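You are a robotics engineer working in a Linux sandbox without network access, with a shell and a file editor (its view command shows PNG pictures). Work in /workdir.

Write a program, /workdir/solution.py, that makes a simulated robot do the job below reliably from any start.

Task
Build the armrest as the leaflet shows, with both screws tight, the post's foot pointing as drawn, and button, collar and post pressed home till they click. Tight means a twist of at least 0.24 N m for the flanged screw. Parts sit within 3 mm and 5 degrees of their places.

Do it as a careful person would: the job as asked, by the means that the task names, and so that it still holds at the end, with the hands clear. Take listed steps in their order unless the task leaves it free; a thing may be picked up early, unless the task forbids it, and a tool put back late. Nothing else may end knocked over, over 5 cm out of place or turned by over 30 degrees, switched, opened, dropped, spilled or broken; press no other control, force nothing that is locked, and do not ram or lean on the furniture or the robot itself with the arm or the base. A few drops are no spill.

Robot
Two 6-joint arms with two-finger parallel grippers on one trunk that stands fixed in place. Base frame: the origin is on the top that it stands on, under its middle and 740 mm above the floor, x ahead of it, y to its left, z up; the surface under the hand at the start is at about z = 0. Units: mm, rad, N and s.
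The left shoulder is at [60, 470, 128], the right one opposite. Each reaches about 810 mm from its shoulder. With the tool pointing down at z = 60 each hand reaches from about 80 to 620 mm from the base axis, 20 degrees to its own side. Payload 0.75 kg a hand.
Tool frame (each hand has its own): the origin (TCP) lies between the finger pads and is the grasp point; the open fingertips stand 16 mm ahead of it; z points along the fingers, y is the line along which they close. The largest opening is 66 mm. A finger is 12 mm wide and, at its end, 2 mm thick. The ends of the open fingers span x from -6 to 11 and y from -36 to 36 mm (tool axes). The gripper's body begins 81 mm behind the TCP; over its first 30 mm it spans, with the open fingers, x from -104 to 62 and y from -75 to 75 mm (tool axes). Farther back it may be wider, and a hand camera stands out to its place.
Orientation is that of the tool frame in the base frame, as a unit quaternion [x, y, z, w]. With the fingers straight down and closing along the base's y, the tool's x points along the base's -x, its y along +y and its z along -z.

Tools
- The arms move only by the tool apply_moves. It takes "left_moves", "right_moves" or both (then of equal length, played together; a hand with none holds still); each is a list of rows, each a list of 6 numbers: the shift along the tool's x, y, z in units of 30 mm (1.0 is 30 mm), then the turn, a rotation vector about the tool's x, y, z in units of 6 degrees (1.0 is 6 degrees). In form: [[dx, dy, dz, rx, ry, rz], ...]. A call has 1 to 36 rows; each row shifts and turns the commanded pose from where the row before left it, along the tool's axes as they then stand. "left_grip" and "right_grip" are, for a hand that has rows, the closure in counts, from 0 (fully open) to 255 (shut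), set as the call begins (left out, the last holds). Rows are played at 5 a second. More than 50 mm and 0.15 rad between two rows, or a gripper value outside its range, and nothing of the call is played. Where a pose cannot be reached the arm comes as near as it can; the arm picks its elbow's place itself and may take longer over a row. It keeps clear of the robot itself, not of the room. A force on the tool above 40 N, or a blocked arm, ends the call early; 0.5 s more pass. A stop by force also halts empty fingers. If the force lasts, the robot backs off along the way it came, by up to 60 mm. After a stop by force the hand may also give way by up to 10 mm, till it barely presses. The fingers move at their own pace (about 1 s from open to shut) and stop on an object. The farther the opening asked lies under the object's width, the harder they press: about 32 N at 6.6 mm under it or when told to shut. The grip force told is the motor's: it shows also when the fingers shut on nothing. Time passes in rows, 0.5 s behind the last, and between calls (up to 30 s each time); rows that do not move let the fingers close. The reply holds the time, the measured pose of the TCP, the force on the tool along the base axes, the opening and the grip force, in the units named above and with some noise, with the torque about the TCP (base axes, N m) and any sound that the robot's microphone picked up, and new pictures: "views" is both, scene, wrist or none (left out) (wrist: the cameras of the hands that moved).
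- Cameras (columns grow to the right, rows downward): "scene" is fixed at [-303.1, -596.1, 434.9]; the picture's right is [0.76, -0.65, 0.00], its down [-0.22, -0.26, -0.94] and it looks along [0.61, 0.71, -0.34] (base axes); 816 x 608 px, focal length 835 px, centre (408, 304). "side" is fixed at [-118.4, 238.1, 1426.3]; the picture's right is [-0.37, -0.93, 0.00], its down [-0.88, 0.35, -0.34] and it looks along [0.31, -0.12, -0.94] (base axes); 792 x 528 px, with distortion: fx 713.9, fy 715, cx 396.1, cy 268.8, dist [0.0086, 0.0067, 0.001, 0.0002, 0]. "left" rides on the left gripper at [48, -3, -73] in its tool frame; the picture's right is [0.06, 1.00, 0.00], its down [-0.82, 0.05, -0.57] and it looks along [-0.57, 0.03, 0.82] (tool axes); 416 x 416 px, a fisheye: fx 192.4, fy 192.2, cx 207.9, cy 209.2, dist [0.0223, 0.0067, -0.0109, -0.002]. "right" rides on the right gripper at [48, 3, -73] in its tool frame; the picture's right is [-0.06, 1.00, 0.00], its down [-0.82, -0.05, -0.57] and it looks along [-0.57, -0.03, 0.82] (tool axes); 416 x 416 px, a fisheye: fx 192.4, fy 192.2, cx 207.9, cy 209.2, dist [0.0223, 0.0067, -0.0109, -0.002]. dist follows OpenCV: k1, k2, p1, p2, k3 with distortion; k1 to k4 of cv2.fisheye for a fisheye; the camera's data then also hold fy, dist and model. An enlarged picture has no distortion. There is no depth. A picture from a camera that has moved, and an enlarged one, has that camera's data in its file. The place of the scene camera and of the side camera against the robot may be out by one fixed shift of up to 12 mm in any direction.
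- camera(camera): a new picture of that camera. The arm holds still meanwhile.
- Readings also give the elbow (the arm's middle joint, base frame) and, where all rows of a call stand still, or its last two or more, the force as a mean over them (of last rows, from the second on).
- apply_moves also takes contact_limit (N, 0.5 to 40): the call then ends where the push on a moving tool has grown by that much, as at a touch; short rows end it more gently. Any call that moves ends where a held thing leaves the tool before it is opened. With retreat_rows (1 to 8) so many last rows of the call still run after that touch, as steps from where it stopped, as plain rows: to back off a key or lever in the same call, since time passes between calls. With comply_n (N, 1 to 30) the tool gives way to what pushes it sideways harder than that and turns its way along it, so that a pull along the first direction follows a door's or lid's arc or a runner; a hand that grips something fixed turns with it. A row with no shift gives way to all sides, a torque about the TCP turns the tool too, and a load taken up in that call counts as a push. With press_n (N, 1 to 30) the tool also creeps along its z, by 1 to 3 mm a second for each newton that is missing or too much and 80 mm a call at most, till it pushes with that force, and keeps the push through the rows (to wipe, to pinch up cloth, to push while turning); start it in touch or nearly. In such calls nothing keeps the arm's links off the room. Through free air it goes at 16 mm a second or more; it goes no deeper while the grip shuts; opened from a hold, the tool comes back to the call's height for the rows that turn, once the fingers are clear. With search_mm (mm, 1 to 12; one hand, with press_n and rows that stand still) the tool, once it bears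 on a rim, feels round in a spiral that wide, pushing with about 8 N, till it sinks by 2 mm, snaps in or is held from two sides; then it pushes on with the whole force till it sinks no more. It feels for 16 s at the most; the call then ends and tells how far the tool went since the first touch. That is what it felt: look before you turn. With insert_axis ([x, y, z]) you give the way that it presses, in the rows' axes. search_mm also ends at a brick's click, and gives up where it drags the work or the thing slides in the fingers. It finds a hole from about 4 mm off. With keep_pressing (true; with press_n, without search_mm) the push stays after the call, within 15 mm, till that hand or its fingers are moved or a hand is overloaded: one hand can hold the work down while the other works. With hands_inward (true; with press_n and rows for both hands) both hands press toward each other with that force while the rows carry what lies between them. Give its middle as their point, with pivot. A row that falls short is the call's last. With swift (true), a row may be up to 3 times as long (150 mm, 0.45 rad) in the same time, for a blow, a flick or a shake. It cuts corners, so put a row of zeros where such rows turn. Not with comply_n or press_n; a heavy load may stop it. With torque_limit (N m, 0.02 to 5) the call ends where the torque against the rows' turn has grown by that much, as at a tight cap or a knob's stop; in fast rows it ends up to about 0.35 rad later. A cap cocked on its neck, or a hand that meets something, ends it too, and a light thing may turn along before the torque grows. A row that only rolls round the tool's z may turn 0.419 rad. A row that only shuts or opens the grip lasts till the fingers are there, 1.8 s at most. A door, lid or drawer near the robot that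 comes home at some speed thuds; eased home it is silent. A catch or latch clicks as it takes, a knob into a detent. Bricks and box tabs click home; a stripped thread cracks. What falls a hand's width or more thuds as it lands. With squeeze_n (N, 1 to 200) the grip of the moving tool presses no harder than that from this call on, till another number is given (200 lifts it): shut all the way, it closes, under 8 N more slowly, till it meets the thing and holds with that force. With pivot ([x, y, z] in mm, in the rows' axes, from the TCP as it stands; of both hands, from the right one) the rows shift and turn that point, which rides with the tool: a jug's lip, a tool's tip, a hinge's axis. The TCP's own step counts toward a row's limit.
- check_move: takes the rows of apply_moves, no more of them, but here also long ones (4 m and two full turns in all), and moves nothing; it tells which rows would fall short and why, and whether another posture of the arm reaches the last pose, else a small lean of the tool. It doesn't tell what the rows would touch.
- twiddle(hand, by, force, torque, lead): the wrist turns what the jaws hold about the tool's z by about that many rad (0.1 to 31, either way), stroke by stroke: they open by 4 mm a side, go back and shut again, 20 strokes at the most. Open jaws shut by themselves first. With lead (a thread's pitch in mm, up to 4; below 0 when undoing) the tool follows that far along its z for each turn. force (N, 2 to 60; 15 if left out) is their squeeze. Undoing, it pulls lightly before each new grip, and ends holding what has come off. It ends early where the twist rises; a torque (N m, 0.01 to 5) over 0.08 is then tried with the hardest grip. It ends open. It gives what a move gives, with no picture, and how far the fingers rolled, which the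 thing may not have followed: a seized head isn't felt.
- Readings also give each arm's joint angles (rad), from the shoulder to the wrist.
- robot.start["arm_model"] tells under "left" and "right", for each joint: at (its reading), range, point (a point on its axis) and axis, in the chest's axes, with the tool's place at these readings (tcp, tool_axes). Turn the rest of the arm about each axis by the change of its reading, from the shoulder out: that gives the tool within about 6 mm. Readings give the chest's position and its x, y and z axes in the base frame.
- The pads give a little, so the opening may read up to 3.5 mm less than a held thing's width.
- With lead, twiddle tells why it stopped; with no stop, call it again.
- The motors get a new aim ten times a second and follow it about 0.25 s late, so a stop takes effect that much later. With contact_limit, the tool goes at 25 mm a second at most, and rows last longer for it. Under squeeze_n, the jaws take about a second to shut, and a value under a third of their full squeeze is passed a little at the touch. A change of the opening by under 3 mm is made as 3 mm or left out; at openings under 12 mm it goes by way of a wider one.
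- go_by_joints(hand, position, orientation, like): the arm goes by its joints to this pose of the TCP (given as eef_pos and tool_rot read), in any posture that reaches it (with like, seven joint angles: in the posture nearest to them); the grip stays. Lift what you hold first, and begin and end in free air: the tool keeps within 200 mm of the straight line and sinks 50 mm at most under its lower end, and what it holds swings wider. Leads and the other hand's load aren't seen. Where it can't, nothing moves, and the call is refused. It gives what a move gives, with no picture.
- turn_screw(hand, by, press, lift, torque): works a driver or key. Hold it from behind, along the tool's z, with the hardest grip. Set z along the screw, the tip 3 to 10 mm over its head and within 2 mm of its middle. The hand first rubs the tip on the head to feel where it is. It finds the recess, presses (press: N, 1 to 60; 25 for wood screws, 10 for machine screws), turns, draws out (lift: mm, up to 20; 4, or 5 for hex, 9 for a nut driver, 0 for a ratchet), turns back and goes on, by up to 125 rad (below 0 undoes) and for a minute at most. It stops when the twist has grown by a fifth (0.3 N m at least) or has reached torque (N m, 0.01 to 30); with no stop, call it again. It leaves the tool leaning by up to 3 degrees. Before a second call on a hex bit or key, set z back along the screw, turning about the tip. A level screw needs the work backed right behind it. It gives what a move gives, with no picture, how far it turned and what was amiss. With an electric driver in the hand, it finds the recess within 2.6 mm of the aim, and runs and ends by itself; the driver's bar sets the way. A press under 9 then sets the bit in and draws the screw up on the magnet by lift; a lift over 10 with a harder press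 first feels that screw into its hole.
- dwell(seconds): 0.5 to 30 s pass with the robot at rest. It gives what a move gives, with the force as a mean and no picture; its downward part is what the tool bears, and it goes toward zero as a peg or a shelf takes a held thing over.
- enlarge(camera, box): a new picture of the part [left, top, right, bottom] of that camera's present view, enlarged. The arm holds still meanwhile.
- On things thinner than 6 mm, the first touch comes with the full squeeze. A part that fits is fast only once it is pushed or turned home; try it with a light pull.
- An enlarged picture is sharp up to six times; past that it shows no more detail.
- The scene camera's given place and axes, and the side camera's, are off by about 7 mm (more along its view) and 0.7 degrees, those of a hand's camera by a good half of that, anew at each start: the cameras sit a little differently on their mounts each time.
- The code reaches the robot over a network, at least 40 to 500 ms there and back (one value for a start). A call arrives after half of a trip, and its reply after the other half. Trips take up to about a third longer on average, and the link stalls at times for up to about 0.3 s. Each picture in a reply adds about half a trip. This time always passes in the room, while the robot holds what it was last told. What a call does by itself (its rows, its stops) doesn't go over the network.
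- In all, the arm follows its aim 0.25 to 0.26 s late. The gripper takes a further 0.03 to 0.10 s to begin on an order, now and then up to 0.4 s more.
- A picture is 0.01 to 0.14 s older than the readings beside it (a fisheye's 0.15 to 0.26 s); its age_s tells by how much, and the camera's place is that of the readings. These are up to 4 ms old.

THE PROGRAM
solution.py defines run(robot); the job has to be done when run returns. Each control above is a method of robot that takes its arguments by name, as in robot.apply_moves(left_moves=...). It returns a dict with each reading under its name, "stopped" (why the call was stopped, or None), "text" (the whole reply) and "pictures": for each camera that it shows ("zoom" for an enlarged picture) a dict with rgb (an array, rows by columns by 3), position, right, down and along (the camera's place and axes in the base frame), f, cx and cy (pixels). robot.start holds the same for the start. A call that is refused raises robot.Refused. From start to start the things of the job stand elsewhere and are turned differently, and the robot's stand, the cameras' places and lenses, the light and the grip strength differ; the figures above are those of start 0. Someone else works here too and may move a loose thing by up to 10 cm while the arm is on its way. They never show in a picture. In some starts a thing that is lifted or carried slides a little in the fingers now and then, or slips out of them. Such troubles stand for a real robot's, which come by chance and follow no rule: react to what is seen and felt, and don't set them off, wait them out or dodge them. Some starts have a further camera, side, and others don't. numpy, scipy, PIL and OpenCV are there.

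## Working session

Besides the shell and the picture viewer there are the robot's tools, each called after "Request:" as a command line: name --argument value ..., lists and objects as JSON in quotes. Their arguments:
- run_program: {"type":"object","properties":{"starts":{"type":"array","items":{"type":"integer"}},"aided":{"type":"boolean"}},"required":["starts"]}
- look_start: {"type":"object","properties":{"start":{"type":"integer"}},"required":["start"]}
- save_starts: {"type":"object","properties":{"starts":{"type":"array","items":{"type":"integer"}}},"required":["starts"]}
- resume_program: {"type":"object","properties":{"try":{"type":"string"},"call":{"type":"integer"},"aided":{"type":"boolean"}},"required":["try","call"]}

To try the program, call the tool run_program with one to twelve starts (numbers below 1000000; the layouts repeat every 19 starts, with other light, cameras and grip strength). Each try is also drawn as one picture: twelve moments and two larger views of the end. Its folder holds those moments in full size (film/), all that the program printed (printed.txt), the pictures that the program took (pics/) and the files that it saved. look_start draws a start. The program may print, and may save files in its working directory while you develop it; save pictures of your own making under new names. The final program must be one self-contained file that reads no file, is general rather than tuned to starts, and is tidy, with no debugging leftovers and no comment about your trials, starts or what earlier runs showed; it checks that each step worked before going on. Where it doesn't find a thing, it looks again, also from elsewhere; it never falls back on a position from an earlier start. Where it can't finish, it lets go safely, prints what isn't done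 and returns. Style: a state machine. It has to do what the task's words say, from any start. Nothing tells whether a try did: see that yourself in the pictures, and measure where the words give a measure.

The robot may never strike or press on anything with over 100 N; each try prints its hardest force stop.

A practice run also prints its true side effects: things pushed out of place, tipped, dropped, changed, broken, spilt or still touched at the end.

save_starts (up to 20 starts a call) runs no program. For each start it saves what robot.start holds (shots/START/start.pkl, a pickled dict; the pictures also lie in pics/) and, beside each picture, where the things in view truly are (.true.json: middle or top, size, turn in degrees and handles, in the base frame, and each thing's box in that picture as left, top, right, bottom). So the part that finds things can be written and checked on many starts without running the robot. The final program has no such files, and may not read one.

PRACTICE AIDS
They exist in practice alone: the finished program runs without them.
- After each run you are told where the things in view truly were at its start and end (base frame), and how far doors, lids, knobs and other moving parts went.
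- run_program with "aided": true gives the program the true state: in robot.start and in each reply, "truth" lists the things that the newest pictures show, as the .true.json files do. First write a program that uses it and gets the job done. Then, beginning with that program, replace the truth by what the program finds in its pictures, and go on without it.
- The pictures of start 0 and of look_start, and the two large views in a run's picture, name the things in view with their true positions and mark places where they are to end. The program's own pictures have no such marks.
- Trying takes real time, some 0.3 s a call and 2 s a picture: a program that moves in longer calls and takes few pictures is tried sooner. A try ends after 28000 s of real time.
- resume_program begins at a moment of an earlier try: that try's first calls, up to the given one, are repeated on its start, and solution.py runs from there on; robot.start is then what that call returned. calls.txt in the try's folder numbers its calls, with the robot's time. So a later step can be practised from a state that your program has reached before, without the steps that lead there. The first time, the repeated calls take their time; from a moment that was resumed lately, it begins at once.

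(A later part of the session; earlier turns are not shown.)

```bash
cd /workdir; cat dev/m_shapes.py; cat dev/aid.py dev/fl.py tmp/devsol.py tmp/lg.sh tmp/tr.sh tmp/ed.py
```

```text
from m_vision import *


# ---------------------------------------------------------------------------
# What things look like. A part's frame has z = 0 at its underside as the leaflet draws it.
# The jig's frame lies on the bench under the pad's middle, its y along the pad.
# ---------------------------------------------------------------------------
STUD, STUD_TOP, PAD_TOP = 85.0, 50.0, 38.0
RACK, RACK_TOP, RACK_PITCH = (-125.0, -30.0), 18.0, 45.0
HOLDER, HOLDER_TOP = (70.0, -210.0), 50.0
BOARDS = ((0, 0, 65, 145), (*RACK, 20, 75), (*HOLDER, 30, 40))
LEVELS = (0.0, 11.8, RACK_TOP, 22.0, PAD_TOP, 42.0, STUD_TOP)
BOSS, BOSS_TOP, FLANGE_TOP, TOWER_TOP = 53.0, 24.0, 8.0, 100.0


def add_board(shape, x, y, a, b):
    """A wooden board, screwed down at its corners."""
    shape.solid(x, y, 0, 11.8, a, b)
    shape.rectangle(x, y, 11.6, a - 0.1, b - 0.1, trim=2)
    shape.rectangle(x, y, 0.2, a, b, up=-1, trim=2, weight=0.3)
    for s in (1, -1):
        for t in (1, -1):
            shape.ring(x + s * (a - 8), y + t * (b - 8), 12.1, 3.35, weight=0.6)


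def studs_shape():
    """The pad's two threaded studs. The pad lies a little loose in its cradle."""
    shape = Shape(0.8)
    for y in (STUD, -STUD):
        shape.drum(0, y, PAD_TOP, STUD_TOP - 1.5, 6.35, weight=0.5)
        shape.ring(0, y, STUD_TOP - 1.5, 6.35, lean=1)
        shape.ring(0, y, STUD_TOP, 4.3, out=-1, weight=0.5)
        shape.ring(0, y, STUD_TOP - 0.9, 3.0, out=-1, weight=2)
    return shape


def jig_shape():
    shape = Shape(3.0)
    for board in BOARDS:
        add_board(shape, *board)
    for s in (1, -1):
        for t in (1, -1):
            shape.block(s * 50.3, t * 70, 12, 27.8, 6.6, 14.7, trim=2, weight=0.7)
        shape.block(0, s * 128.1, 12, 27.8, 24.8, 6.9, trim=2, weight=0.7)
    shape.solid(0, 0, 12, PAD_TOP, 42.5, 120)
    shape.block(*RACK, 12, RACK_TOP, 12, 62, trim=2, weight=0.7)
    for k, radius in ((1, 3.15), (0, 3.15), (-1, 6.05)):
        shape.ring(RACK[0], RACK[1] + k * RACK_PITCH, RACK_TOP, radius, out=-1)
    shape.block(*HOLDER, 12, HOLDER_TOP, 19.9, 29.9, trim=3, inset=0.8, weight=0.7)
    shape.solid(-10, 205, 0, 21.5, 90, 16)
    return shape


def jig_spots_shape():
    """What is not wood on the jig: the pad, its studs and the screws in the boards."""
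    shape = Shape()
    shape.solid(0, 0, 12, PAD_TOP, 42.5, 120)
    for side in (1, -1):
        shape.drum(0, side * STUD, PAD_TOP, STUD_TOP, 6, weight=0)
    for x, y, a, b in BOARDS:
        for s, t in ((1, 1), (1, -1), (-1, 1), (-1, -1)):
            shape.drum(x + s * (a - 8), y + t * (b - 8), 11, 13, 3.3, weight=0)
    shape.solid(*HOLDER, 12, HOLDER_TOP, 11, 21)
    return shape


def strap_shape(step, thickness, a, b):
    """A flat bar with a hole for each stud."""
    shape = Shape(step)
    shape.block(0, 0, 0, thickness, a, b, trim=1)
    shape.boxes = []
    shape.solid(0, 0, 0, thickness, STUD - 8, b)
    for s in (1, -1):
        shape.ring(s * STUD, 0, thickness, 7.05, out=-1, weight=2)
        shape.ring(s * STUD, 0, 0, 7.05, up=-1, out=-1)
        shape.solid(s * (STUD + 8 + a) / 2, 0, 0, thickness, (a - STUD - 8) / 2, b)
        shape.solid(0, s * (8 + b) / 2, 0, thickness, a, (b - 8) / 2)
    return shape


def sleeve_shape():
    shape = strap_shape(1.5, FLANGE_TOP, 100, 21)
    shape.block(0, 0, FLANGE_TOP, TOWER_TOP, 25.6, 15.6, trim=2, inset=0.65, foot=False)
    shape.boxes.pop()
    shape.tube(FLANGE_TOP, TOWER_TOP, 25.6, 15.6, 1.5)
    shape.drum(BOSS, 0, FLANGE_TOP, BOSS_TOP, 9.3)
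    shape.ring(BOSS, 0, BOSS_TOP - 0.3, 9.2)
    shape.ring(BOSS, 0, BOSS_TOP - 1, 6.35, out=-1)
    return shape


def screw_shape():
    shape = Shape(0.8)
    shape.drum(0, 0, 0, 12, 2.85, weight=0.5)
    shape.ring(0, 0, 0.3, 2.7, up=-1, weight=0.5)
    shape.drum(0, 0, 12, 13, 10, weight=0)
    shape.ring(0, 0, 12.5, 10, lean=0.2)
    shape.ring(0, 0, 12.3, 10, up=-1, weight=0.3)
    shape.drum(0, 0, 13, 16, 5.4, weight=0.3)
    shape.ring(0, 0, 13, 5.4, up=-1, weight=0.3)
    shape.ring(0, 0, 16, 5.4, lean=1, weight=0.3)
    return shape


def spring_shape():
    shape = Shape(0.8)
    shape.drum(0, 0, 0, 26, 5.4)
    shape.ring(0, 0, 25.5, 5.4)
    shape.ring(0, 0, 0.5, 5.4, up=-1)
    return shape


def button_shape():
    shape = Shape(1.0)
    shape.drum(0, 0, 0, 20.5, 13.5)
    shape.ring(0, 0, 0, 13.5, up=-1)
    shape.ring(0, 0, 20.5, 13.5, lean=1)
    shape.ring(0, 0, 22, 12, weight=0.5)
    shape.ring(0, 0, 0, 10, up=-1, out=-1)
    return shape


def collar_shape():
    shape = Shape(1.2)
    shape.block(0, 0, 0, 17, 29.2, 19.2, trim=3, inset=0.85)
    shape.rectangle(0, 0, 0, 26, 16, up=-1, out=-1)
    shape.boxes.pop()
    shape.tube(0, 17, 29.2, 19.2, 2)
    return shape


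def post_shape():
    shape = Shape(2.0)
    shape.block(0, 0, 2, 150, 20, 10, trim=2, foot=True)
    shape.block(0, 36.5, 150, 155, 24, 48.5, trim=1)
    return shape


def driver_shape(handle=1.0, shaft=0.4, bit=2.0, shoulder=1.0):
    """The screwdriver stands on its tip. The arguments weigh the edges of its sections."""
    shape = Shape(1.2)
    shape.lathe([(0, 0.4), (3, 2.45), (14, 2.45)], weight=bit)
    shape.ring(0, 0, 14, 2.45, up=0, weight=shoulder)
    shape.lathe([(14, 2.45), (40, 2.45)], weight=shaft)
    shape.lathe([(40, 2.45), (99, 2.45)], weight=0.4 * handle)
    shape.lathe([(99, 5), (102, 11.1), (105, 12.9), (109, 13.5), (118, 12.3), (124, 12.6), (139, 15.3), (149, 16.2),
                 (169, 16.7), (191, 17), (196, 16.2), (200, 11.8), (203, 4)], weight=handle)
    for z, radius in ((109, 13.4), (123.6, 12.6), (184.2, 16.9)):
        shape.ring(0, 0, z, radius, up=0, weight=handle)
    return shape


def leaflet_shape():
    """The stand's sheet leans back toward +x from its front edge, which runs along y."""
    shape = Shape(6.0)
    shape.line((0, -210, 0.5), (0, 210, 0.5), -EX, EZ, weight=2)
    for s in (1, -1):
        shape.line((0, s * 210, 1), (140, s * 210, 265), -EX, s * EY)
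    for k in range(8):
        shape.solid((17.5 * k + 195) / 2, 0, 0, 33.2 * (k + 1), (195 - 17.5 * k) / 2, 210)
    return shape


def stand_shape():
    """The robot's own foot and the feet of its arms, in the base frame."""
    shape = Shape()
    shape.drum(0, 0, 0, 130, 60, weight=0)
    shape.drum(-30, 0, 0, 900, 60, weight=0)
    for side in (1, -1):
        shape.drum(60, side * 470, 0, 22, 112, weight=0)
    return shape


def wall_shape():
    """The walls of the corner that the bench stands in, in the jig's frame."""
    shape = Shape()
    shape.solid(0, 712, 0, 2000, 2000, 100)
    shape.solid(490, 0, 0, 2000, 100, 2000)
    return shape


TIP = vec(3.4, 0, 16)       # the middle of the fingertips' ends in the tool's frame


def finger_shape(opening):
    """The edges of both fingertips as their own camera sees them, in the tool's frame."""
    shape = Shape(1.5, swell=0.01)
    for s in (1, -1):
        corners = TIP + (FINGER_OUTLINE + (0, opening / 2, 0)) * (1, s, 1)
        shape.line(corners[1], corners[1] + (7, s * 16.43, -36), -EZ, EX, trim=1.5)
        shape.line(corners[-1], corners[-2], -EZ, EX, trim=1.5)
        shape.line(corners[0], corners[-1], -EZ, EX, trim=1, weight=2)
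    return shape


FINGER_OUTLINE = np.array([(5.14, 0, 0), (5.14, 1.54, 0), (16, 26, -55), (22, 26, -57), (25, 30, -64), (24, 31, -72),
                           (16, 34, -78), (16, 34, -92), (-22, 7, -92), (-37, 7, -70), (-21.7, 4.7, -46), (-5.14, 0, 0)])


@functools.cache
def hand_balls(opening):
    """Balls (x, y, z, radius) that fill the fingers and the gripper, in the tool's frame."""
    balls = []
    for height in (0.5, 4, 8, 13, 19, 26, 35, 46, 58, 72, 86):
        back = min(height, 62)
        inner, outer = 0.1 * back, 1.54 + 0.45 * back
        near, far, radius = 5.14 + 0.2 * back + 8 * (height > 50), -5.14 - 0.4 * back, 0.5 + 0.08 * back
        for x in (near - radius, (near + far) / 2, far + radius):
            for y in (inner + radius, outer - radius):
                balls += [(TIP[0] + x, s * (opening / 2 + y), TIP[2] - height, radius) for s in (1, -1)]
    balls += [(x, y, -85, 12) for x in (-14, 0, 14) for y in (-63, -42, -21, 0, 21, 42, 63)]
    balls += [(x, y, -98, 17) for x in (-24, 24) for y in (-58, -29, 0, 29, 58)]
    balls += [(53, 0, -80, 15), (-55, 0, -130, 22), (-85, 0, -128, 30), (0, 0, -135, 32), (0, 0, -170, 32), (0, 0, -200, 34)]
    return np.array(balls)
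from m_job import *
import pickle, os, sys, copy, time, traceback
from util import overlay, tile
np.set_printoptions(linewidth=200,suppress=True,precision=1)
DEG=vec(1,1,1,57.3,57.3,57.3)
NAMES={'backing plate':PLATE,'arm sleeve':SLEEVE,'button spring':SPRING,'flanged screw':SCREW,'height button':BUTTON,'guide collar':COLLAR,'arm post':POST,'cross screwdriver':DRIVER,'arm pad':PAD}
KINDS={k.name:k for k in (PAD,PLATE,SLEEVE,SCREW,SPRING,BUTTON,COLLAR,POST,DRIVER,LEAFLET,STAND)}
class Rec:
    """dev wrapper: counts calls, remembers truth"""
    def __init__(s,robot,n=0):
        s.r=robot; s.Refused=robot.Refused; s.start=robot.start; s.n=n; s.time=robot.start.get('time_s',0); s.last=robot.start; s.truth=robot.start.get('truth',[]); s.out=open('log.txt','w',buffering=1); s.trace=open('trace.txt','w',buffering=1); s.fits=open('fits.pkl','wb')
    def __getattr__(s,name):
        def f(**k):
            r=getattr(s.r,name)(**k); s.n+=1
            for cam,p in r.get('pictures',{}).items(): p['file']='%03d_%s'%(s.n,cam)
            if 'time_s' in r: s.time=r['time_s']; s.last=r
            if r.get('truth') and r.get('pictures'): s.truth=(r['truth']+s.truth)[:60]
            if r.get('stopped') or 'heard' in r:
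                print(f'  [{s.n} {name}]',r.get('stopped'),r.get('heard'),file=s.out)
            return r
        return f
def fmt(x):
    if isinstance(x,(float,np.floating)): return '%.2f'%x
    if isinstance(x,np.ndarray): return '['+' '.join('%.1f'%v if np.abs(x).max()>2 else '%.2f'%v for v in x)+']'
    return str(x)
_send,_view=Hand.send,View.__init__
def traced(h,aims,opening=None,free=True,**o):
    a0,q0=h.aim.copy(),h.q.copy(); m=lambda x:' '.join('%4.0f'%(1e3*v) for v in x)
    try: return _send(h,aims,opening,free,**o)
    finally:
        r=h.cell.robot; pt=h.hold[:3,3] if h.held else TIP
        if hasattr(r,'trace'): print('%d %s %2d %-10s da %s |dq %s |a-q %s |ld %s |'%(r.n,h.side[0],len(aims),sys._getframe(2).f_code.co_name[:10],m(h.aim-a0),m(h.q-q0),m(h.aim-h.q),m(h.band(h.q)[0])),fmt(apply(h.T,pt)),fmt(h.force),'%.2f'%h.torque[2],h.opening,file=r.trace)
def viewed(v,picture):
    _view(v,picture); v.file=picture.get('file')
Hand.send,View.__init__=traced,viewed
class DevJob(Job):
    shots=0; shift0=None; until=None
    def true_of(s,kind,p):
        ts=[t for t in s.robot.truth if NAMES.get(t['name']) is kind]
        if s.shift0 is None:
            pad=[t for t in s.robot.start.get('truth',[]) if t['name']=='arm pad']
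            if not pad or s.jig is None: return ''
            s.shift0=s.jig@pose(-vec(*pad[0]['centre'])*(1,1,0))
        if not ts: return ''
        if kind is SCREW: ts=[t for t in ts if np.linalg.norm(apply(s.shift0,t['centre'])-p)<40] or ts
        t=ts[0]; e=p-apply(s.shift0,t['centre'])
        return 'ERR %s yaw %d tilt %d z %s'%(fmt(e),t['yaw'],t['tilt'],t['foot_top_z'][0])
    def note(s,tag,hand=None,*a):
        try: s.note1(tag,hand,*a)
        except Exception: traceback.print_exc(file=s.robot.out)
        if tag=='state':
            s.checkpoint(a[0])
            if a[0]==s.until: s.state=State.DONE
    def note1(s,tag,hand,*a):
        head=f'{s.robot.n} {s.robot.time:.0f}s {tag} {hand.side[0] if hand else ""}'; out=s.robot.out
        if a and isinstance(a[-1],Fit):
            thing,f=a; s.shots+=1; was=s.where(thing); p=apply(f.T,thing.kind.middle)
            print(head,thing.kind.name,'sh %.2f n %d sc %.2f'%(f.share,f.count,f.score),'moved',fmt(np.r_[p-apply(was,thing.kind.middle),gap(f.T,was)[3:]*57.3]) if was is not None else '','p',fmt(p),'tilt %.0f'%angle(f.T[:3,2],EZ),s.true_of(thing.kind,p),f'#{s.shots}',file=out)
            if hand:
                V=sorted(hand.views,key=lambda v:v.f)
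                items=[(thing.kind.shape,f.T)]+[(sh,T) for sh,T,g in s.screens(thing)]
                tile([overlay(v,items) for v in V],len(V),f'n{s.shots:03d}_{tag}.jpg')
        elif tag=='examine':
            s.shots+=1; best=a[3]
            print(head,fmt(a[0]),fmt(a[1]),' '.join('%s%d:%.2f'%(x[0][:3],x[1],x[2]) for x in a[2]),*[s.true_of(k,apply(T,k.middle)) for k,T in best],f'#{s.shots}',file=out)
            tile([overlay(v,[(k.shape,T) for k,T in best]) for v in hand.views],2,f'n{s.shots:03d}_{tag}.jpg')
        else: print(head,*[fmt(x) for x in a],file=out)
    def match(s,hand,thing,start,prior,*a,**k):
        fit=super().match(hand,thing,start,prior,*a,**k)
        pack=lambda v:(v.file,v.T,np.packbits(v.valid))
        s.true_of(thing.kind,start[:3,3])
        pickle.dump(dict(n=s.robot.n,by=sys._getframe(1).f_code.co_name,kind=thing.kind.name,start=start,prior=prior,a=a,k=k,views=[pack(v) for v in hand.views],T=hand.T,mount=hand.mount,
            things=[(t.kind.name,s.where(t)) for t in s.things if t is not thing and t.T is not None],jig=s.jig,fit=(fit.T,fit.share,fit.count),shift0=s.shift0,
            truth=[t for t in s.robot.truth if NAMES.get(t['name']) is thing.kind][:2]),s.robot.fits); s.robot.fits.flush()
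        return fit
    def run(s):
        try: super().run()
        except Exception:
            traceback.print_exc(file=s.robot.out); print('CRASH',traceback.format_exc().strip().split('\n')[-1][:200])
    def recover(s):
        print(s.robot.n,'TROUBLE',s.state.name,traceback.format_exc().strip().split('\n')[-1],[l.split(' in ')[-1] for l in traceback.format_exc().split('\n') if ' in ' in l and 'File' in l],file=s.robot.out)
        super().recover()
    def checkpoint(s,tag=''):
        r=s.robot; s.robot=None; views=[h.views for h in s.hands]
        for h in s.hands: h.views=[]
        pickle.dump(s,open(f'ck_{r.n}.pkl','wb')); s.robot=r
        for h,v in zip(s.hands,views): h.views=v
        print('checkpoint',r.n,tag,'real %.0f cpu %.0f'%(time.time()-T0,time.process_time()),file=r.out)
T0=time.time()
def restore(robot,path):
    c=pickle.load(open(path,'rb')); c.robot=Rec(robot,int(path.split('_')[-1][:-4]))
    c.jig_shape,c.wall_shape,c.jig_spots=jig_shape(),wall_shape(),jig_spots_shape(); c.until=None
    for t in c.things: t.kind=KINDS[t.kind.name]
    c.__dict__.setdefault('home',None)
    for h in c.hands:
        if h.source and h.held: h.source.grasp=min(h.held.kind.grasps,key=lambda g:np.abs(g.tool-h.source.grasp.tool).sum())
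    return c
def driver_pose(t): return pose((*t['centre'][:2],15.5),about(EZ,t['yaw']))@pose((100.5,0,0),about(EY,-90))
"""loads fits.pkl of a run with its pictures"""
import sys; sys.path.insert(0,'/workdir/dev')
from aid import *
from util import *
import glob,re
def loadfits(run):
    d=(f'/workdir/runs/{run}' if os.path.isdir(f'/workdir/runs/{run}') else sorted(glob.glob(f'/workdir/runs/{run}*'))[0]).rstrip('/'); F=[]; f=open(d+'/fits.pkl','rb')
    while True:
        try: F.append(pickle.load(f))
        except Exception: break
    pics=sorted(glob.glob(d+'/pics/*.png'),key=lambda p:int(os.path.basename(p).split('_')[0])); pics=[p for p in pics if not os.path.basename(p).startswith('000')]
    calls=[int(l.split()[0]) for l in open(d+'/calls.txt') if l.split()[-1] in('camera','enlarge')]
    m=dict(zip(calls[::-1],pics[::-1]))
    for r in F: r['paths']=[m.get(int(v[0].split('_')[0])) if v[0] else None for v in r['views']]; r['run']=os.path.basename(d)
    return F
def views_of(r):
    V=[]
    for p,(fn,T,valid) in zip(r['paths'],r['views']):
        v=View(loadpic(p)); v.T=T; v.valid=np.unpackbits(valid)[:v.valid.size].reshape(v.valid.shape); V.append(v)
    return sorted(V,key=lambda v:v.f)
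JS=jig_shape()
def others_of(r): return [(KINDS[k].shape,T,1.0) for k,T in r['things']]+[(JS,r['jig'],-0.6)]
def err_of(r,T):
    p=apply(T,KINDS[r['kind']].middle)
    if not r['truth'] or r['shift0'] is None: return None
    return min((p-apply(r['shift0'],t['centre']) for t in r['truth']),key=np.linalg.norm)
import sys; sys.path.insert(0,'/workdir/dev')
from aid import *
def run(robot):
    DevJob(Rec(robot)).run()
#!/bin/bash
# lg.sh RUN FROM TO : log lines of calls FROM..TO
awk -v a=$2 -v b=$3 '{n=$1; gsub(/\[/,"",n)} n+0>=a && n+0<=b' /workdir/runs/$1/log.txt | grep -v " stroke " | sed -e 's/the commanded pose is now the measured one//; s/(the readings are from after the stop)//; s/ sc 0.00//; s/m_hand.//' | cut -c1-${4:-175}
#!/bin/bash
awk -v a=$2 -v b=$3 '$1>=a && $1<=b' /workdir/runs/$1/trace.txt | awk -F'|' -v full=$4 '{ if(full) print substr($1,1,20),$2,$3,$5; else print substr($1,1,20),$5}' | tr -s ' '
def sub(path, old, new, count=1):
    path='/workdir/dev/'+path
    s=open(path).read()
    assert old in s, (path, old)
    open(path,'w').write(s.replace(old,new,count))
def cut(path,a,b,new):
    p='/workdir/dev/'+path; s=open(p).read(); i=s.index(a); j=s.index(b,i) if b else len(s)
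    open(p,'w').write(s[:i]+new+s[j:])
```

```bash
cd /workdir; sed -n 1,406p dev/m_vision.py
```

```text
from m_geom import *


# ---------------------------------------------------------------------------
# Pictures, shapes and fitting a shape's edges to pictures
# ---------------------------------------------------------------------------
class View:
    """A picture and its camera. `told` is the camera's pose as given, `T` the best estimate."""

    def __init__(self, picture):
        self.rgb = np.ascontiguousarray(picture["rgb"])
        self.height, self.width = self.rgb.shape[:2]
        axes = np.c_[picture["right"], picture["down"], picture["along"]]
        self.told = pose(picture["position"], Rotation.from_matrix(axes).as_matrix())
        self.T = self.told.copy()
        self.f = float(picture["f"])
        self.focal = vec(self.f, picture.get("fy", self.f))
        self.centre = vec(picture["cx"], picture["cy"]) - 0.5
        self.model = picture.get("model")
        self.dist = picture.get("dist")
        self.smooth = cv2.GaussianBlur(self.rgb.astype(np.float32), (0, 0), 0.7)
        self.valid = np.ones((self.height, self.width), np.uint8)
        self._edge_maps = {}
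        if self.model == "fisheye":
            rows, cols = np.mgrid[:self.height, :self.width]
            radius = np.hypot(cols - self.centre[0], rows - self.centre[1])
            self.valid[radius > 0.505 * self.width] = 0

    def bend(self, theta):
        k, t2 = self.dist, theta * theta
        return theta * (1 + t2 * (k[0] + t2 * (k[1] + t2 * (k[2] + t2 * k[3]))))

    def project(self, points):
        """Pixels of points; those behind the camera land far outside."""
        X = (np.asarray(points, float) - self.T[:3, 3]) @ self.T[:3, :3]
        if self.model == "fisheye":
            r = np.hypot(X[..., 0], X[..., 1]) + 1e-9
            theta = np.arctan2(r, X[..., 2])
            xy = X[..., :2] * (np.where(theta < 1.35, self.bend(theta), 10 * theta) / r)[..., None]
        else:
            xy = X[..., :2] / np.maximum(X[..., 2:], 1e-3)
            if self.model == "radial":
                k1, k2, p1, p2, k3 = self.dist
                x, y = xy[..., 0], xy[..., 1]
                r2 = np.minimum(x * x + y * y, 2.0)
                scale = 1 + r2 * (k1 + r2 * (k2 + r2 * k3))
                xy = np.stack([x * scale + 2 * p1 * x * y + p2 * (r2 + 2 * x * x),
                               y * scale + p1 * (r2 + 2 * y * y) + 2 * p2 * x * y], -1)
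        return xy * self.focal + self.centre

    def rays(self, pixels):
        """Unit directions of pixels."""
        xy = (np.asarray(pixels, float) - self.centre) / self.focal
        if self.model == "fisheye":
            r = np.linalg.norm(xy, axis=-1, keepdims=True) + 1e-9
            theta = np.minimum(r, 1.35)
            for _ in range(5):
                theta = np.minimum(theta + r - self.bend(theta), 1.35)
            X = np.concatenate([xy / r * np.sin(theta), np.cos(theta)], -1)
        else:
            X = unit(np.concatenate([xy, np.ones_like(xy[..., :1])], -1))
        return X @ self.T[:3, :3].T

    def on_plane(self, pixels, height):
        d = self.rays(pixels)
        return self.T[:3, 3] + d * ((height - self.T[2, 3]) / np.minimum(d[..., 2:], -1e-3))

    def edge_maps(self, blur):
        """How much the picture looks like an edge, for each of eight directions of the normal."""
        if blur not in self._edge_maps:
            gx, gy = (cv2.Sobel(self.smooth, cv2.CV_32F, *d) / 8 for d in ((1, 0), (0, 1)))
            xx, xy, yy = (gx * gx).sum(2), (gx * gy).sum(2), (gy * gy).sum(2)
            floor = (3.0 + 0.02 * self.smooth.mean(2)) ** 2
            maps = []
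            for a in np.arange(8) * math.pi / 8:
                c, s = math.cos(a), math.sin(a)
                across = c * c * xx + 2 * c * s * xy + s * s * yy
                m = (np.maximum(2 * across - xx - yy, 0) / (xx + yy + floor)) ** 2 * self.valid
                m = cv2.GaussianBlur(m.astype(np.float32), (0, 0), blur)
                maps.append(m - cv2.blur(m, (int(8 * blur) | 1,) * 2) * 0.6)
            self._edge_maps[blur] = np.array(maps)
        return self._edge_maps[blur]

    def mask_balls(self, balls):
        for ball, pixel in zip(balls, self.project(balls[:, :3])):
            radius = self.f * ball[3] / max(np.linalg.norm(ball[:3] - self.T[:3, 3]), 2 * ball[3])
            cv2.circle(self.valid, np.clip(pixel, -2e4, 2e4).astype(int).tolist(), int(radius), 0, -1)

    def shows(self, pixels, margin=2):
        u, v = pixels[..., 0], pixels[..., 1]
        inside = (u >= margin) & (v >= margin) & (u <= self.width - 1 - margin) & (v <= self.height - 1 - margin)
        return inside & (self.valid[np.clip(v, 0, self.height - 1).astype(int), np.clip(u, 0, self.width - 1).astype(int)] > 0)


def sample(image, pixels):
    """Bilinear values of an image at a 2-d array of pixels."""
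    return cv2.remap(image, np.clip(pixels, -1e4, 1e4).astype(np.float32), None, cv2.INTER_LINEAR,
                     borderMode=cv2.BORDER_REPLICATE)


class Shape:
    """A rigid thing: points along its edges, and the boxes and cylinders that it fills.

    In a picture all its edges together may lie about `swell` mm farther out or in."""

    def __init__(self, step=2.0, swell=0.2):
        self.step, self.swell = step, swell
        self.rows = np.zeros((0, 13))      # point, tangent, the two faces' normals, weight
        self.limbs = []                    # upright round walls: x, y, z0, z1, both radii, weight
        self.boxes = []                    # middle, half sizes
        self.drums = []                    # x, y, radius, z0, z1

    def add(self, points, tangents, n1, n2, weight):
        parts = [np.broadcast_to(np.asarray(a, float), points.shape) for a in (points, tangents, n1, n2)]
        self.rows = np.r_[self.rows, np.c_[np.hstack(parts), np.full(len(points), weight)]]

    def line(self, a, b, n1, n2, trim=0.0, weight=1.0):
        a, b = vec(*a), vec(*b)
        length, t = np.linalg.norm(b - a), unit(b - a)
        count = max(1, round((length - 2 * trim) / self.step))
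        along = trim + (np.arange(count) + 0.5) / count * (length - 2 * trim)
        self.add(a + along[:, None] * t, t, n1, n2, weight)

    def ring(self, x, y, z, radius, up=1, out=1, weight=1.0, lean=0.0):
        """A level circle between a flat face (up or down) and a wall that faces out or in."""
        count = max(20, round(2 * math.pi * radius / self.step))
        a = (np.arange(count) + 0.5) * 2 * math.pi / count
        radial = np.c_[np.cos(a), np.sin(a), 0 * a]
        self.add(vec(x, y, z) + radius * radial, cross(EZ, radial), unit(up * EZ + lean * out * radial), out * radial, weight)

    def rectangle(self, x, y, z, a, b, up=1, out=1, trim=0.0, weight=1.0):
        """A level rectangle of half sizes a and b between a flat face and walls."""
        for s in (1, -1):
            self.line((x - a, y + s * b, z), (x + a, y + s * b, z), up * EZ, out * s * EY, trim, weight)
            self.line((x + s * a, y - b, z), (x + s * a, y + b, z), up * EZ, out * s * EX, trim, weight)

    def solid(self, x, y, z0, z1, a, b):
        self.boxes.append((vec(x, y, (z0 + z1) / 2), vec(a, b, (z1 - z0) / 2)))

    def block(self, x, y, z0, z1, a, b, trim=0.0, weight=1.0, foot=True, inset=0.0):
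        self.solid(x, y, z0, z1, a, b)
        self.rectangle(x, y, z1, a, b, 1, 1, trim, weight)
        if foot:
            self.rectangle(x, y, z0, a, b, -1, 1, trim, weight)
        for s in (1, -1):
            for t in (1, -1):
                cx, cy = x + s * (a - inset), y + t * (b - inset)
                self.line((cx, cy, z0), (cx, cy, z1), s * EX, t * EY, 0.5, weight)

    def tube(self, z0, z1, a, b, bevel):
        """Fills a block whose top has the bevelled mouth that takes the post."""
        self.rectangle(0, 0, z1, 20.6 + bevel, 10.6 + bevel, out=-1, weight=0.5)
        self.rectangle(0, 0, z1 - bevel, 20.6, 10.6, out=-1, weight=0.7)
        self.solid(0, 0, z0, z1 - 2.5, a, b)
        for s in (1, -1):
            self.solid(s * (a + 23) / 2, 0, z1 - 3.5, z1, (a - 23) / 2, b)
            self.solid(0, s * (b + 13) / 2, z1 - 3.5, z1, a, (b - 13) / 2)

    def drum(self, x, y, z0, z1, radius, weight=1.0):
        self.drums.append(vec(x, y, radius, z0, z1))
        if weight:
            self.limbs.append((x, y, z0, z1, radius, radius, weight))

    def lathe(self, profile, weight=1.0):
        """A body turned about z, given by heights and radii."""
        for (z0, r0), (z1, r1) in zip(profile, profile[1:]):
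            self.drums.append(vec(0, 0, min(r0, r1), z0, z1))
            self.limbs.append((0, 0, z0, z1, r0, r1, weight))

    def ball(self):
        """The middle and radius of a ball round all that the shape fills."""
        solids = self.boxes + [(vec(x, y, (z0 + z1) / 2), vec(r, r, (z1 - z0) / 2)) for x, y, r, z0, z1 in self.drums]
        low, high = np.min([m - h for m, h in solids], 0), np.max([m + h for m, h in solids], 0)
        return (low + high) / 2, np.linalg.norm(high - low) / 2

    def edges(self, eye):
        """Points, tangents, outward directions and weights of the edges that face the eye."""
        P, n1, n2 = self.rows[:, :3], self.rows[:, 6:9], self.rows[:, 9:12]
        sight = unit(eye - P)
        keep = np.maximum((sight * n1).sum(1), (sight * n2).sum(1)) > 0.06
        out = [np.c_[self.rows[keep, :6], (n1 + n2)[keep], self.rows[keep, 12]]]
        for x, y, z0, z1, r0, r1, weight in self.limbs:
            slope = (r1 - r0) / (z1 - z0)
            cosine = (r0 + slope * (eye[2] - z0)) / (math.hypot(eye[0] - x, eye[1] - y) + 1e-9)
            if abs(cosine) < 0.75:
                count = max(2, round(math.hypot(z1 - z0, r1 - r0) / self.step))
                along = (np.arange(count)[:, None] + 0.5) / count * (z1 - z0)
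                for side in (1, -1):
                    a = math.atan2(eye[1] - y, eye[0] - x) + side * math.acos(cosine)
                    c, s = math.cos(a), math.sin(a)
                    rows = np.tile(vec(x + r0 * c, y + r0 * s, z0, slope * c, slope * s, 1, c, s, -slope, weight), (count, 1))
                    rows[:, :3] += along * rows[:, 3:6]
                    out.append(rows)
        out = np.vstack(out)
        return out[:, :3], out[:, 3:6], out[:, 6:9], out[:, 9]

    def entry(self, eye, d, grow=-0.4):
        """After how many of the steps d each ray from the eye meets the shape (all in its own frame)."""
        d = np.where(np.abs(d) < 1e-9, 1e-9, d)
        spans = []
        for middle, half in self.boxes:
            half = np.maximum(half + grow, 0.05)
            t0, t1 = (middle - half - eye) / d, (middle + half - eye) / d
            spans.append((np.minimum(t0, t1).max(1), np.maximum(t0, t1).min(1)))
        for x, y, radius, z0, z1 in self.drums:
            o = eye[:2] - (x, y)
            a, b = (d[:, :2] ** 2).sum(1), d[:, :2] @ o
            s = np.sqrt(np.maximum(b * b - a * (o @ o - (radius + grow) ** 2), 0))
            t0, t1 = (z0 - grow - eye[2]) / d[:, 2], (z1 + grow - eye[2]) / d[:, 2]
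            spans.append((np.maximum((-b - s) / a, np.minimum(t0, t1)), np.minimum((-b + s) / a, np.maximum(t0, t1))))
        return np.min([np.where((near < far) & (far > 0), near, np.inf) for near, far in spans] + [np.full(len(d), np.inf)], 0)

    def hides(self, eye, points, grow=-0.4):
        return self.entry(eye, points - eye, grow) < 1


def seen_edges(view, shape, T, others=(), margin=2):
    """The shape's edge points that the view shows, as points, tangents, outward directions, weights."""
    eye = view.T[:3, 3]
    own_eye = apply(inv(T), eye)
    P, tangent, outward, weight = shape.edges(own_eye)
    keep = view.shows(view.project(apply(T, P)), margin)
    keep[keep] = ~shape.hides(own_eye, P[keep] + 0.5 * outward[keep])
    for other, place, grow in others:
        back = inv(place)
        keep[keep] = ~other.hides(apply(back, eye), apply(back @ T, P[keep]), grow)
    return P[keep], tangent[keep], outward[keep], weight[keep]


def edge_normals(view, P, tangent, outward):
    """Pixels of edge points and the unit normals of the edges there."""
    u = view.project(P)
    t = unit(view.project(P + 0.1 * tangent) - u)
    n = np.c_[t[:, 1], -t[:, 0]]
    flip = ((view.project(P + 0.1 * outward) - u) * n).sum(1) < 0
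    n[flip] *= -1
    return u, n


def edge_steps(view, u, n, reach, count=4):
    """The strongest colour steps along the normals, as offsets (px) and strengths."""
    offsets = np.arange(-math.ceil(reach) - 2, math.ceil(reach) + 3, 1.0)
    line = u[:, None] + offsets[None, :, None] * n[:, None]
    t = np.c_[-n[:, 1], n[:, 0]][:, None]
    profile = sum(sample(view.smooth, line + s * t) for s in (-1.2, 0, 1.2)) / 3
    step = np.linalg.norm(profile[:, 2:] - profile[:, :-2], axis=2) / (2 + 0.012 * profile[:, 1:-1].mean(2))
    a, b, c = step[:, :-2], step[:, 1:-1], step[:, 2:]
    peak = (b >= a) & (b > c) & (b > 1.6) & view.shows(line[:, 2:-2], 1)
    where = offsets[2:-2] + 0.5 * (a - c) / np.minimum(a - 2 * b + c, -1e-6)
    strength = np.where(peak, b, 0)
    order = np.argsort(-strength, 1)[:, :count]
    strength = np.take_along_axis(strength, order, 1)
    return np.where(strength > 0, np.take_along_axis(where, order, 1), 1e3), strength


class Fit:
    """A fitted pose with its covariance, the share of edges that were found, and their number."""

    def __init__(self, T, cov=None, share=0.0, count=0, rms=9.0):
        self.T, self.share, self.count, self.rms = T, share, count, rms
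        self.cov = np.eye(6) * 1e4 if cov is None else cov
        self.score = 0.0

    @property
    def p(self):
        return self.T[:3, 3]


def carried(offset):
    """Maps a body's twist at its origin to its twist at a point this far from there."""
    lever = np.eye(6)
    lever[:3, 3:] = cross(np.eye(3), np.asarray(offset, float)).T
    return lever


def spread(shift, turn, axes=np.eye(3), offset=(0, 0, 0)):
    """Information matrix for standard deviations in mm and degrees along the given axes, at a point of a body."""
    info = np.zeros((6, 6))
    info[:3, :3] = axes @ np.diag(1 / (np.ones(3) * shift) ** 2) @ axes.T
    info[3:, 3:] = axes @ np.diag(1 / np.radians(np.ones(3) * turn) ** 2) @ axes.T
    return carried(offset).T @ info @ carried(offset)


def pixel_jacobian(view, P, origin):
    """Change of the pixels of points per twist about the origin: N x 2 x 6."""
    u = view.project(P)
    J = np.stack([(view.project(P + 0.01 * e) - u) / 0.01 for e in np.eye(3)], -1)
    return np.concatenate([J, cross((P - origin)[:, None], J)], -1)


def fit_shape(views, shape, start, prior, others=(), reach=(8, 4, 2.5), centre=None):
    """Moves a shape from its start pose till its edges lie on the pictures' edges.

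    `prior` is the information matrix of the pose about `centre` (by default the start)."""
    centre = start if centre is None else centre
    T, result, grown, swell = start.copy(), Fit(start), 0.0, shape.swell
    for radius in reach:
        data = []
        for view in views:
            P, tangent, outward, weight = seen_edges(view, shape, T, others)
            if len(P):
                u, n = edge_normals(view, apply(T, P), tangent @ T[:3, :3].T, outward @ T[:3, :3].T)
                data.append((view, P, u, n, weight) + edge_steps(view, u, n, radius))
        if not data:
            return Fit(start)
        for scale in np.geomspace(radius, max(0.35 * radius, 1.1), 4):
            H, g = np.pad(prior, (0, 1)), np.r_[prior @ gap(centre, T), -grown / swell ** 2]
            H[6, 6] = swell ** -2
            residuals, weights = [], []
            for view, P, u, n, weight, offset, strength in data:
                W = apply(T, P)
                J = np.einsum("ni,nij->nj", n, pixel_jacobian(view, W, T[:3, 3]))
                J = np.c_[J, np.linalg.norm(J[:, :3], axis=1)]
                r = offset - (((view.project(W) - u) * n).sum(1) + grown * J[:, 6])[:, None]
                trust = strength / (strength + 8)
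                best = np.argmax(trust * np.exp(-0.5 * (r / scale) ** 2) - 1e-9 * np.abs(r), 1)[:, None]
                r, trust = np.take_along_axis(r, best, 1)[:, 0], np.take_along_axis(trust, best, 1)[:, 0]
                w = weight * trust * np.clip(1 - (r / (1.5 * scale)) ** 2, 0, 1) ** 2
                w = w * min(1.0, 120 / len(P)) / (0.45 * scale) ** 2
                H += (J.T * w) @ J
                g += (J.T * w) @ np.where(w > 0, r, 0)
                residuals.append(r)
                weights.append(weight)
            step = np.linalg.solve(H, g)
            T, grown = nudged(T, step[:6]), np.clip(grown + step[6], -2 * swell, 2 * swell)
        r, w = np.concatenate(residuals), np.concatenate(weights)
        good = np.abs(r) < 1.2
        result = Fit(T, np.linalg.inv(H)[:6, :6], (w * good).sum() / w.sum(), int(good.sum()),
                     float(np.sqrt(np.mean(r[good] ** 2))) if good.any() else 9.0)
    return result


def scatter(views, shape, centre, prior, others, count=3):
    """Coarse search: draws poses from the prior and breeds those whose edges lie best on the pictures' edges."""
    random, sets = np.random.default_rng(0), []
    for view in views:
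        P, tangent, outward, weight = seen_edges(view, shape, centre, others)
        if len(P) > 5:
            some = random.permutation(len(P))[:140]
            P, tangent, outward = apply(centre, P[some]), tangent[some] @ centre[:3, :3].T, outward[some] @ centre[:3, :3].T
            n = edge_normals(view, P, tangent, outward)[1]
            J = np.einsum("ni,nij->nj", n, pixel_jacobian(view, P, centre[:3, 3]))
            sets.append((view, P - centre[:3, 3], direction_bins(n), weight[some], J))
    if not sets:
        return []
    metric = sum(J.T @ J for *_, J in sets) / sum(len(J) for *_, J in sets)
    twists, cov = np.zeros((1, 6)), 1.3 * np.linalg.inv(prior)
    for blur, draws, kept in ((5, 3000, 150), (5, 1200, 80), (2.5, 1000, 60), (2.5, 600, 40), (1.5, 600, 60)):
        noise = random.multivariate_normal(np.zeros(6), cov, draws, check_valid="ignore")
        twists = np.r_[twists, twists[np.arange(draws) % len(twists)] + noise]
        turns, scores = Rotation.from_rotvec(twists[:, 3:]).as_matrix().transpose(0, 2, 1), 0.0
        for view, P, bins, weight, _ in sets:
            col, row = np.rint(view.project(P @ turns + centre[:3, 3] + twists[:, None, :3])).astype(int).transpose(2, 0, 1)
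            scores += view.edge_maps(blur)[bins, row.clip(0, view.height - 1), col.clip(0, view.width - 1)] @ weight
        scores = scores * (1 + blur) / sum(weight.sum() for *_, weight, _ in sets) - 0.008 * ((twists @ prior) * twists).sum(1)
        twists, cov = twists[np.argsort(-scores)[:kept]], np.linalg.inv(6 * prior + 5 * metric / blur ** 2)
    found = []
    for twist in twists:
        if all((twist - other) @ metric @ (twist - other) > 9 for other in found):
            found.append(twist)
    return [nudged(centre, twist) for twist in found[:count]]


def best_fit(views, shape, centre, prior, others):
    """The pose within the prior that suits the pictures best."""
    def merit(fit):
        error = gap(fit.T, centre)
        return fit.share - 0.2 * fit.rms - 0.004 * error @ prior @ error

    fits = [fit_shape(views, shape, T, prior, others, (5, 3, 2), centre) for T in scatter(views, shape, centre, prior, others)]
    return max(fits + [fit_shape(views, shape, centre, prior, others, (10, 6, 3, 2))], key=merit)


def direction_bins(normals):
    return np.round(np.arctan2(normals[:, 1], normals[:, 0]) / (math.pi / 8)).astype(int) % 8


def shift_scores(view, u, n, weight, reach, blur=1.5):
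    """Mean edge likeness of edge points for every shift of the picture within the reach."""
    maps = np.pad(view.edge_maps(blur), ((0, 0), (reach, reach + 1), (reach, reach + 1)))
    size = 2 * reach + 1
    score = np.zeros((size, size), np.float32)
    for (col, row), k, w in zip(np.round(u).astype(int), direction_bins(n), weight):
        score += w * maps[k, row:row + size, col:col + size]
    return score / max(weight.sum(), 1e-9)


def search_shape(view, shape, T, reach, others=(), turns=(0,), axis=None, blur=1.5, limit=500):
    """Coarse search: swings the shape round the camera and turns it about an axis through it."""
    eye, best = view.T[:3, 3], (-1.0, T)
    P, tangent, outward, weight = seen_edges(view, shape, T, others)
    if len(P) < 8:
        return best
    every = len(P) // limit + 1
    P, tangent, outward, weight = P[::every], tangent[::every], outward[::every], weight[::every]
    middle = apply(T, P).mean(0)
    for degrees in turns:
        turned = pose(middle, about(middle - eye if axis is None else axis, degrees)) @ pose(-middle) @ T
        u, n = edge_normals(view, apply(turned, P), tangent @ turned[:3, :3].T, outward @ turned[:3, :3].T)
        keep = view.shows(u, 0)
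        score = shift_scores(view, u[keep], n[keep], weight[keep], reach, blur) * keep.mean()
        row, col = np.unravel_index(np.argmax(score), score.shape)
        if score[row, col] > best[0]:
            moved = view.rays(view.project(middle) + (col - reach, row - reach))
            best = (float(score[row, col]), pose(eye, turn_onto(middle - eye, moved)) @ pose(-eye) @ turned)
    return best
```

```bash
cd /workdir; grep -n "TROUBLE\|checkpoint" runs/050_start15/log.txt | cut -c1-220; echo; tmp/lg.sh 050_start15 0 75 | tail -22
```

```text
16:checkpoint 69 ARRANGE real 239 cpu 38
17:69 TROUBLE ARRANGE m_hand.Trouble: no hand can take the spring as it lies ['run', 'do_arrange', 'keep_in_reach', 'rearrange']
67:checkpoint 325 PLATE real 782 cpu 185
82:checkpoint 359 SLEEVE real 822 cpu 189
97:checkpoint 395 INSERT real 861 cpu 193
127:checkpoint 465 RUN_DOWN real 945 cpu 200
193:checkpoint 693 TIGHTEN real 1400 cpu 204
226:756 TROUBLE TIGHTEN m_hand.Trouble: the screwdriver's tip is not to be seen ['run', 'do_tighten', 'tighten', 'sight_tip']
257:checkpoint 853 STOW real 1660 cpu 220
262:checkpoint 869 SPRING real 1683 cpu 222
324:checkpoint 1145 BUTTON real 2143 cpu 342
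342:checkpoint 1172 COLLAR real 2180 cpu 346
381:1240 TROUBLE COLLAR m_hand.Trouble: the collar did not click home ['run', 'do_collar', 'mount']
391:1256 TROUBLE COLLAR m_hand.Stopped: the left hand was stopped: stopped in row 1 (left hand): the force on the tool passed its limit at 40 N (the readings are from after the stop); the commanded pose is now the measur
405:1278 TROUBLE COLLAR m_hand.Stopped: the left hand was stopped: stopped in row 1 (left hand): the force on the tool passed its limit at 40 N (the readings are from after the stop); the commanded pose is now the measur
419:1302 TROUBLE COLLAR m_hand.Trouble: the collar did not click home ['run', 'do_collar', 'mount']
433:1324 TROUBLE COLLAR m_hand.Trouble: the collar did not click home ['run', 'do_collar', 'mount']
447:1346 TROUBLE COLLAR m_hand.Trouble: the collar did not click home ['run', 'do_collar', 'mount']
462:1368 TROUBLE COLLAR m_hand.Stopped: the left hand was stopped: stopped in row 1 (left hand): the force on the tool passed its limit at 40 N (the readings are from after the stop); the commanded pose is now the measur
474:1388 TROUBLE COLLAR m_hand.Stopped: the left hand was stopped: stopped in row 1 (left hand): the force on the tool passed its limit at 40 N (the readings are from after the stop); the commanded pose is now the measur

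38 54s examine l [321.4 100.9 10.0] 4 spr1:0.89 scr1:0.80 spr0:0.79 scr0:0.68 ERR [0.5 -1.8 -3.8] yaw -92 tilt 90 z -1.0 #6
42 62s examine l [321.4 100.9 10.0] 4 spr1:0.94 spr1:0.93 spr0:0.86 scr1:0.78 ERR [0.5 -1.8 -3.8] yaw -92 tilt 90 z -1.0 #7
47 76s examine r [357.4 -128.6 10.0] 4 but0:2.02 but1:1.64 but2:1.14 ERR [-0.58 0.15 -0.17] yaw -161 tilt 0 z 0.0 #8
52 88s examine l [163.4 65.1 10.0] 4 col0:1.76 spr1:1.13 col2:1.02 col1:0.94 ERR [-0.07 -0.13 -0.87] yaw -69 tilt 0 z 0.0 #9
57 102s examine r [176.2 -85.3 10.0] 4 scr0:2.09 scr1:1.85 scr2:1.70 spr0:1.11 ERR [-0.17 0.19 -1.11] yaw -101 tilt 0 z 0.0 #10
61 108s examine r [176.2 -85.3 10.0] 4 scr0:2.08 scr0:2.07 scr1:1.39 scr1:1.35 ERR [-0.17 0.79 -1.48] yaw -101 tilt 0 z 0.0 #11
65 116s examine r [417.0 -197.1 10.0] 4 scr0:2.11 scr1:1.86 scr2:1.73 spr0:1.25 ERR [-0.01 0.27 -0.97] yaw 87 tilt 0 z 0.0 #12
69 122s examine r [417.0 -197.1 10.0] 4 scr0:2.11 scr0:2.10 scr1:1.42 spr0:1.21 ERR [-0.01 0.27 -0.97] yaw 87 tilt 0 z 0.0 #13
69 122s state  ARRANGE
checkpoint 69 ARRANGE real 239 cpu 38
69 TROUBLE ARRANGE Trouble: no hand can take the spring as it lies ['run', 'do_arrange', 'keep_in_reach', 'rearrange']
71 130s pick r post 20 6.50 0.07 34
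75 134s inspect r post sh 0.98 n 689 sc 1.58 moved [-0.45 -0.46 -0.69 -0.15 0.46 0.20] p [190.3 -184.1 21.4] tilt 88 ERR [0.55 -1.27 -0.57] yaw 99 tilt 88 z -4.0 #14
checkpoint 325 PLATE real 782 cpu 185
checkpoint 359 SLEEVE real 822 cpu 189
checkpoint 395 INSERT real 861 cpu 193
checkpoint 465 RUN_DOWN real 945 cpu 200
checkpoint 693 TIGHTEN real 1400 cpu 204
checkpoint 853 STOW real 1660 cpu 220
checkpoint 869 SPRING real 1683 cpu 222
checkpoint 1145 BUTTON real 2143 cpu 342
checkpoint 1172 COLLAR real 2180 cpu 346
```

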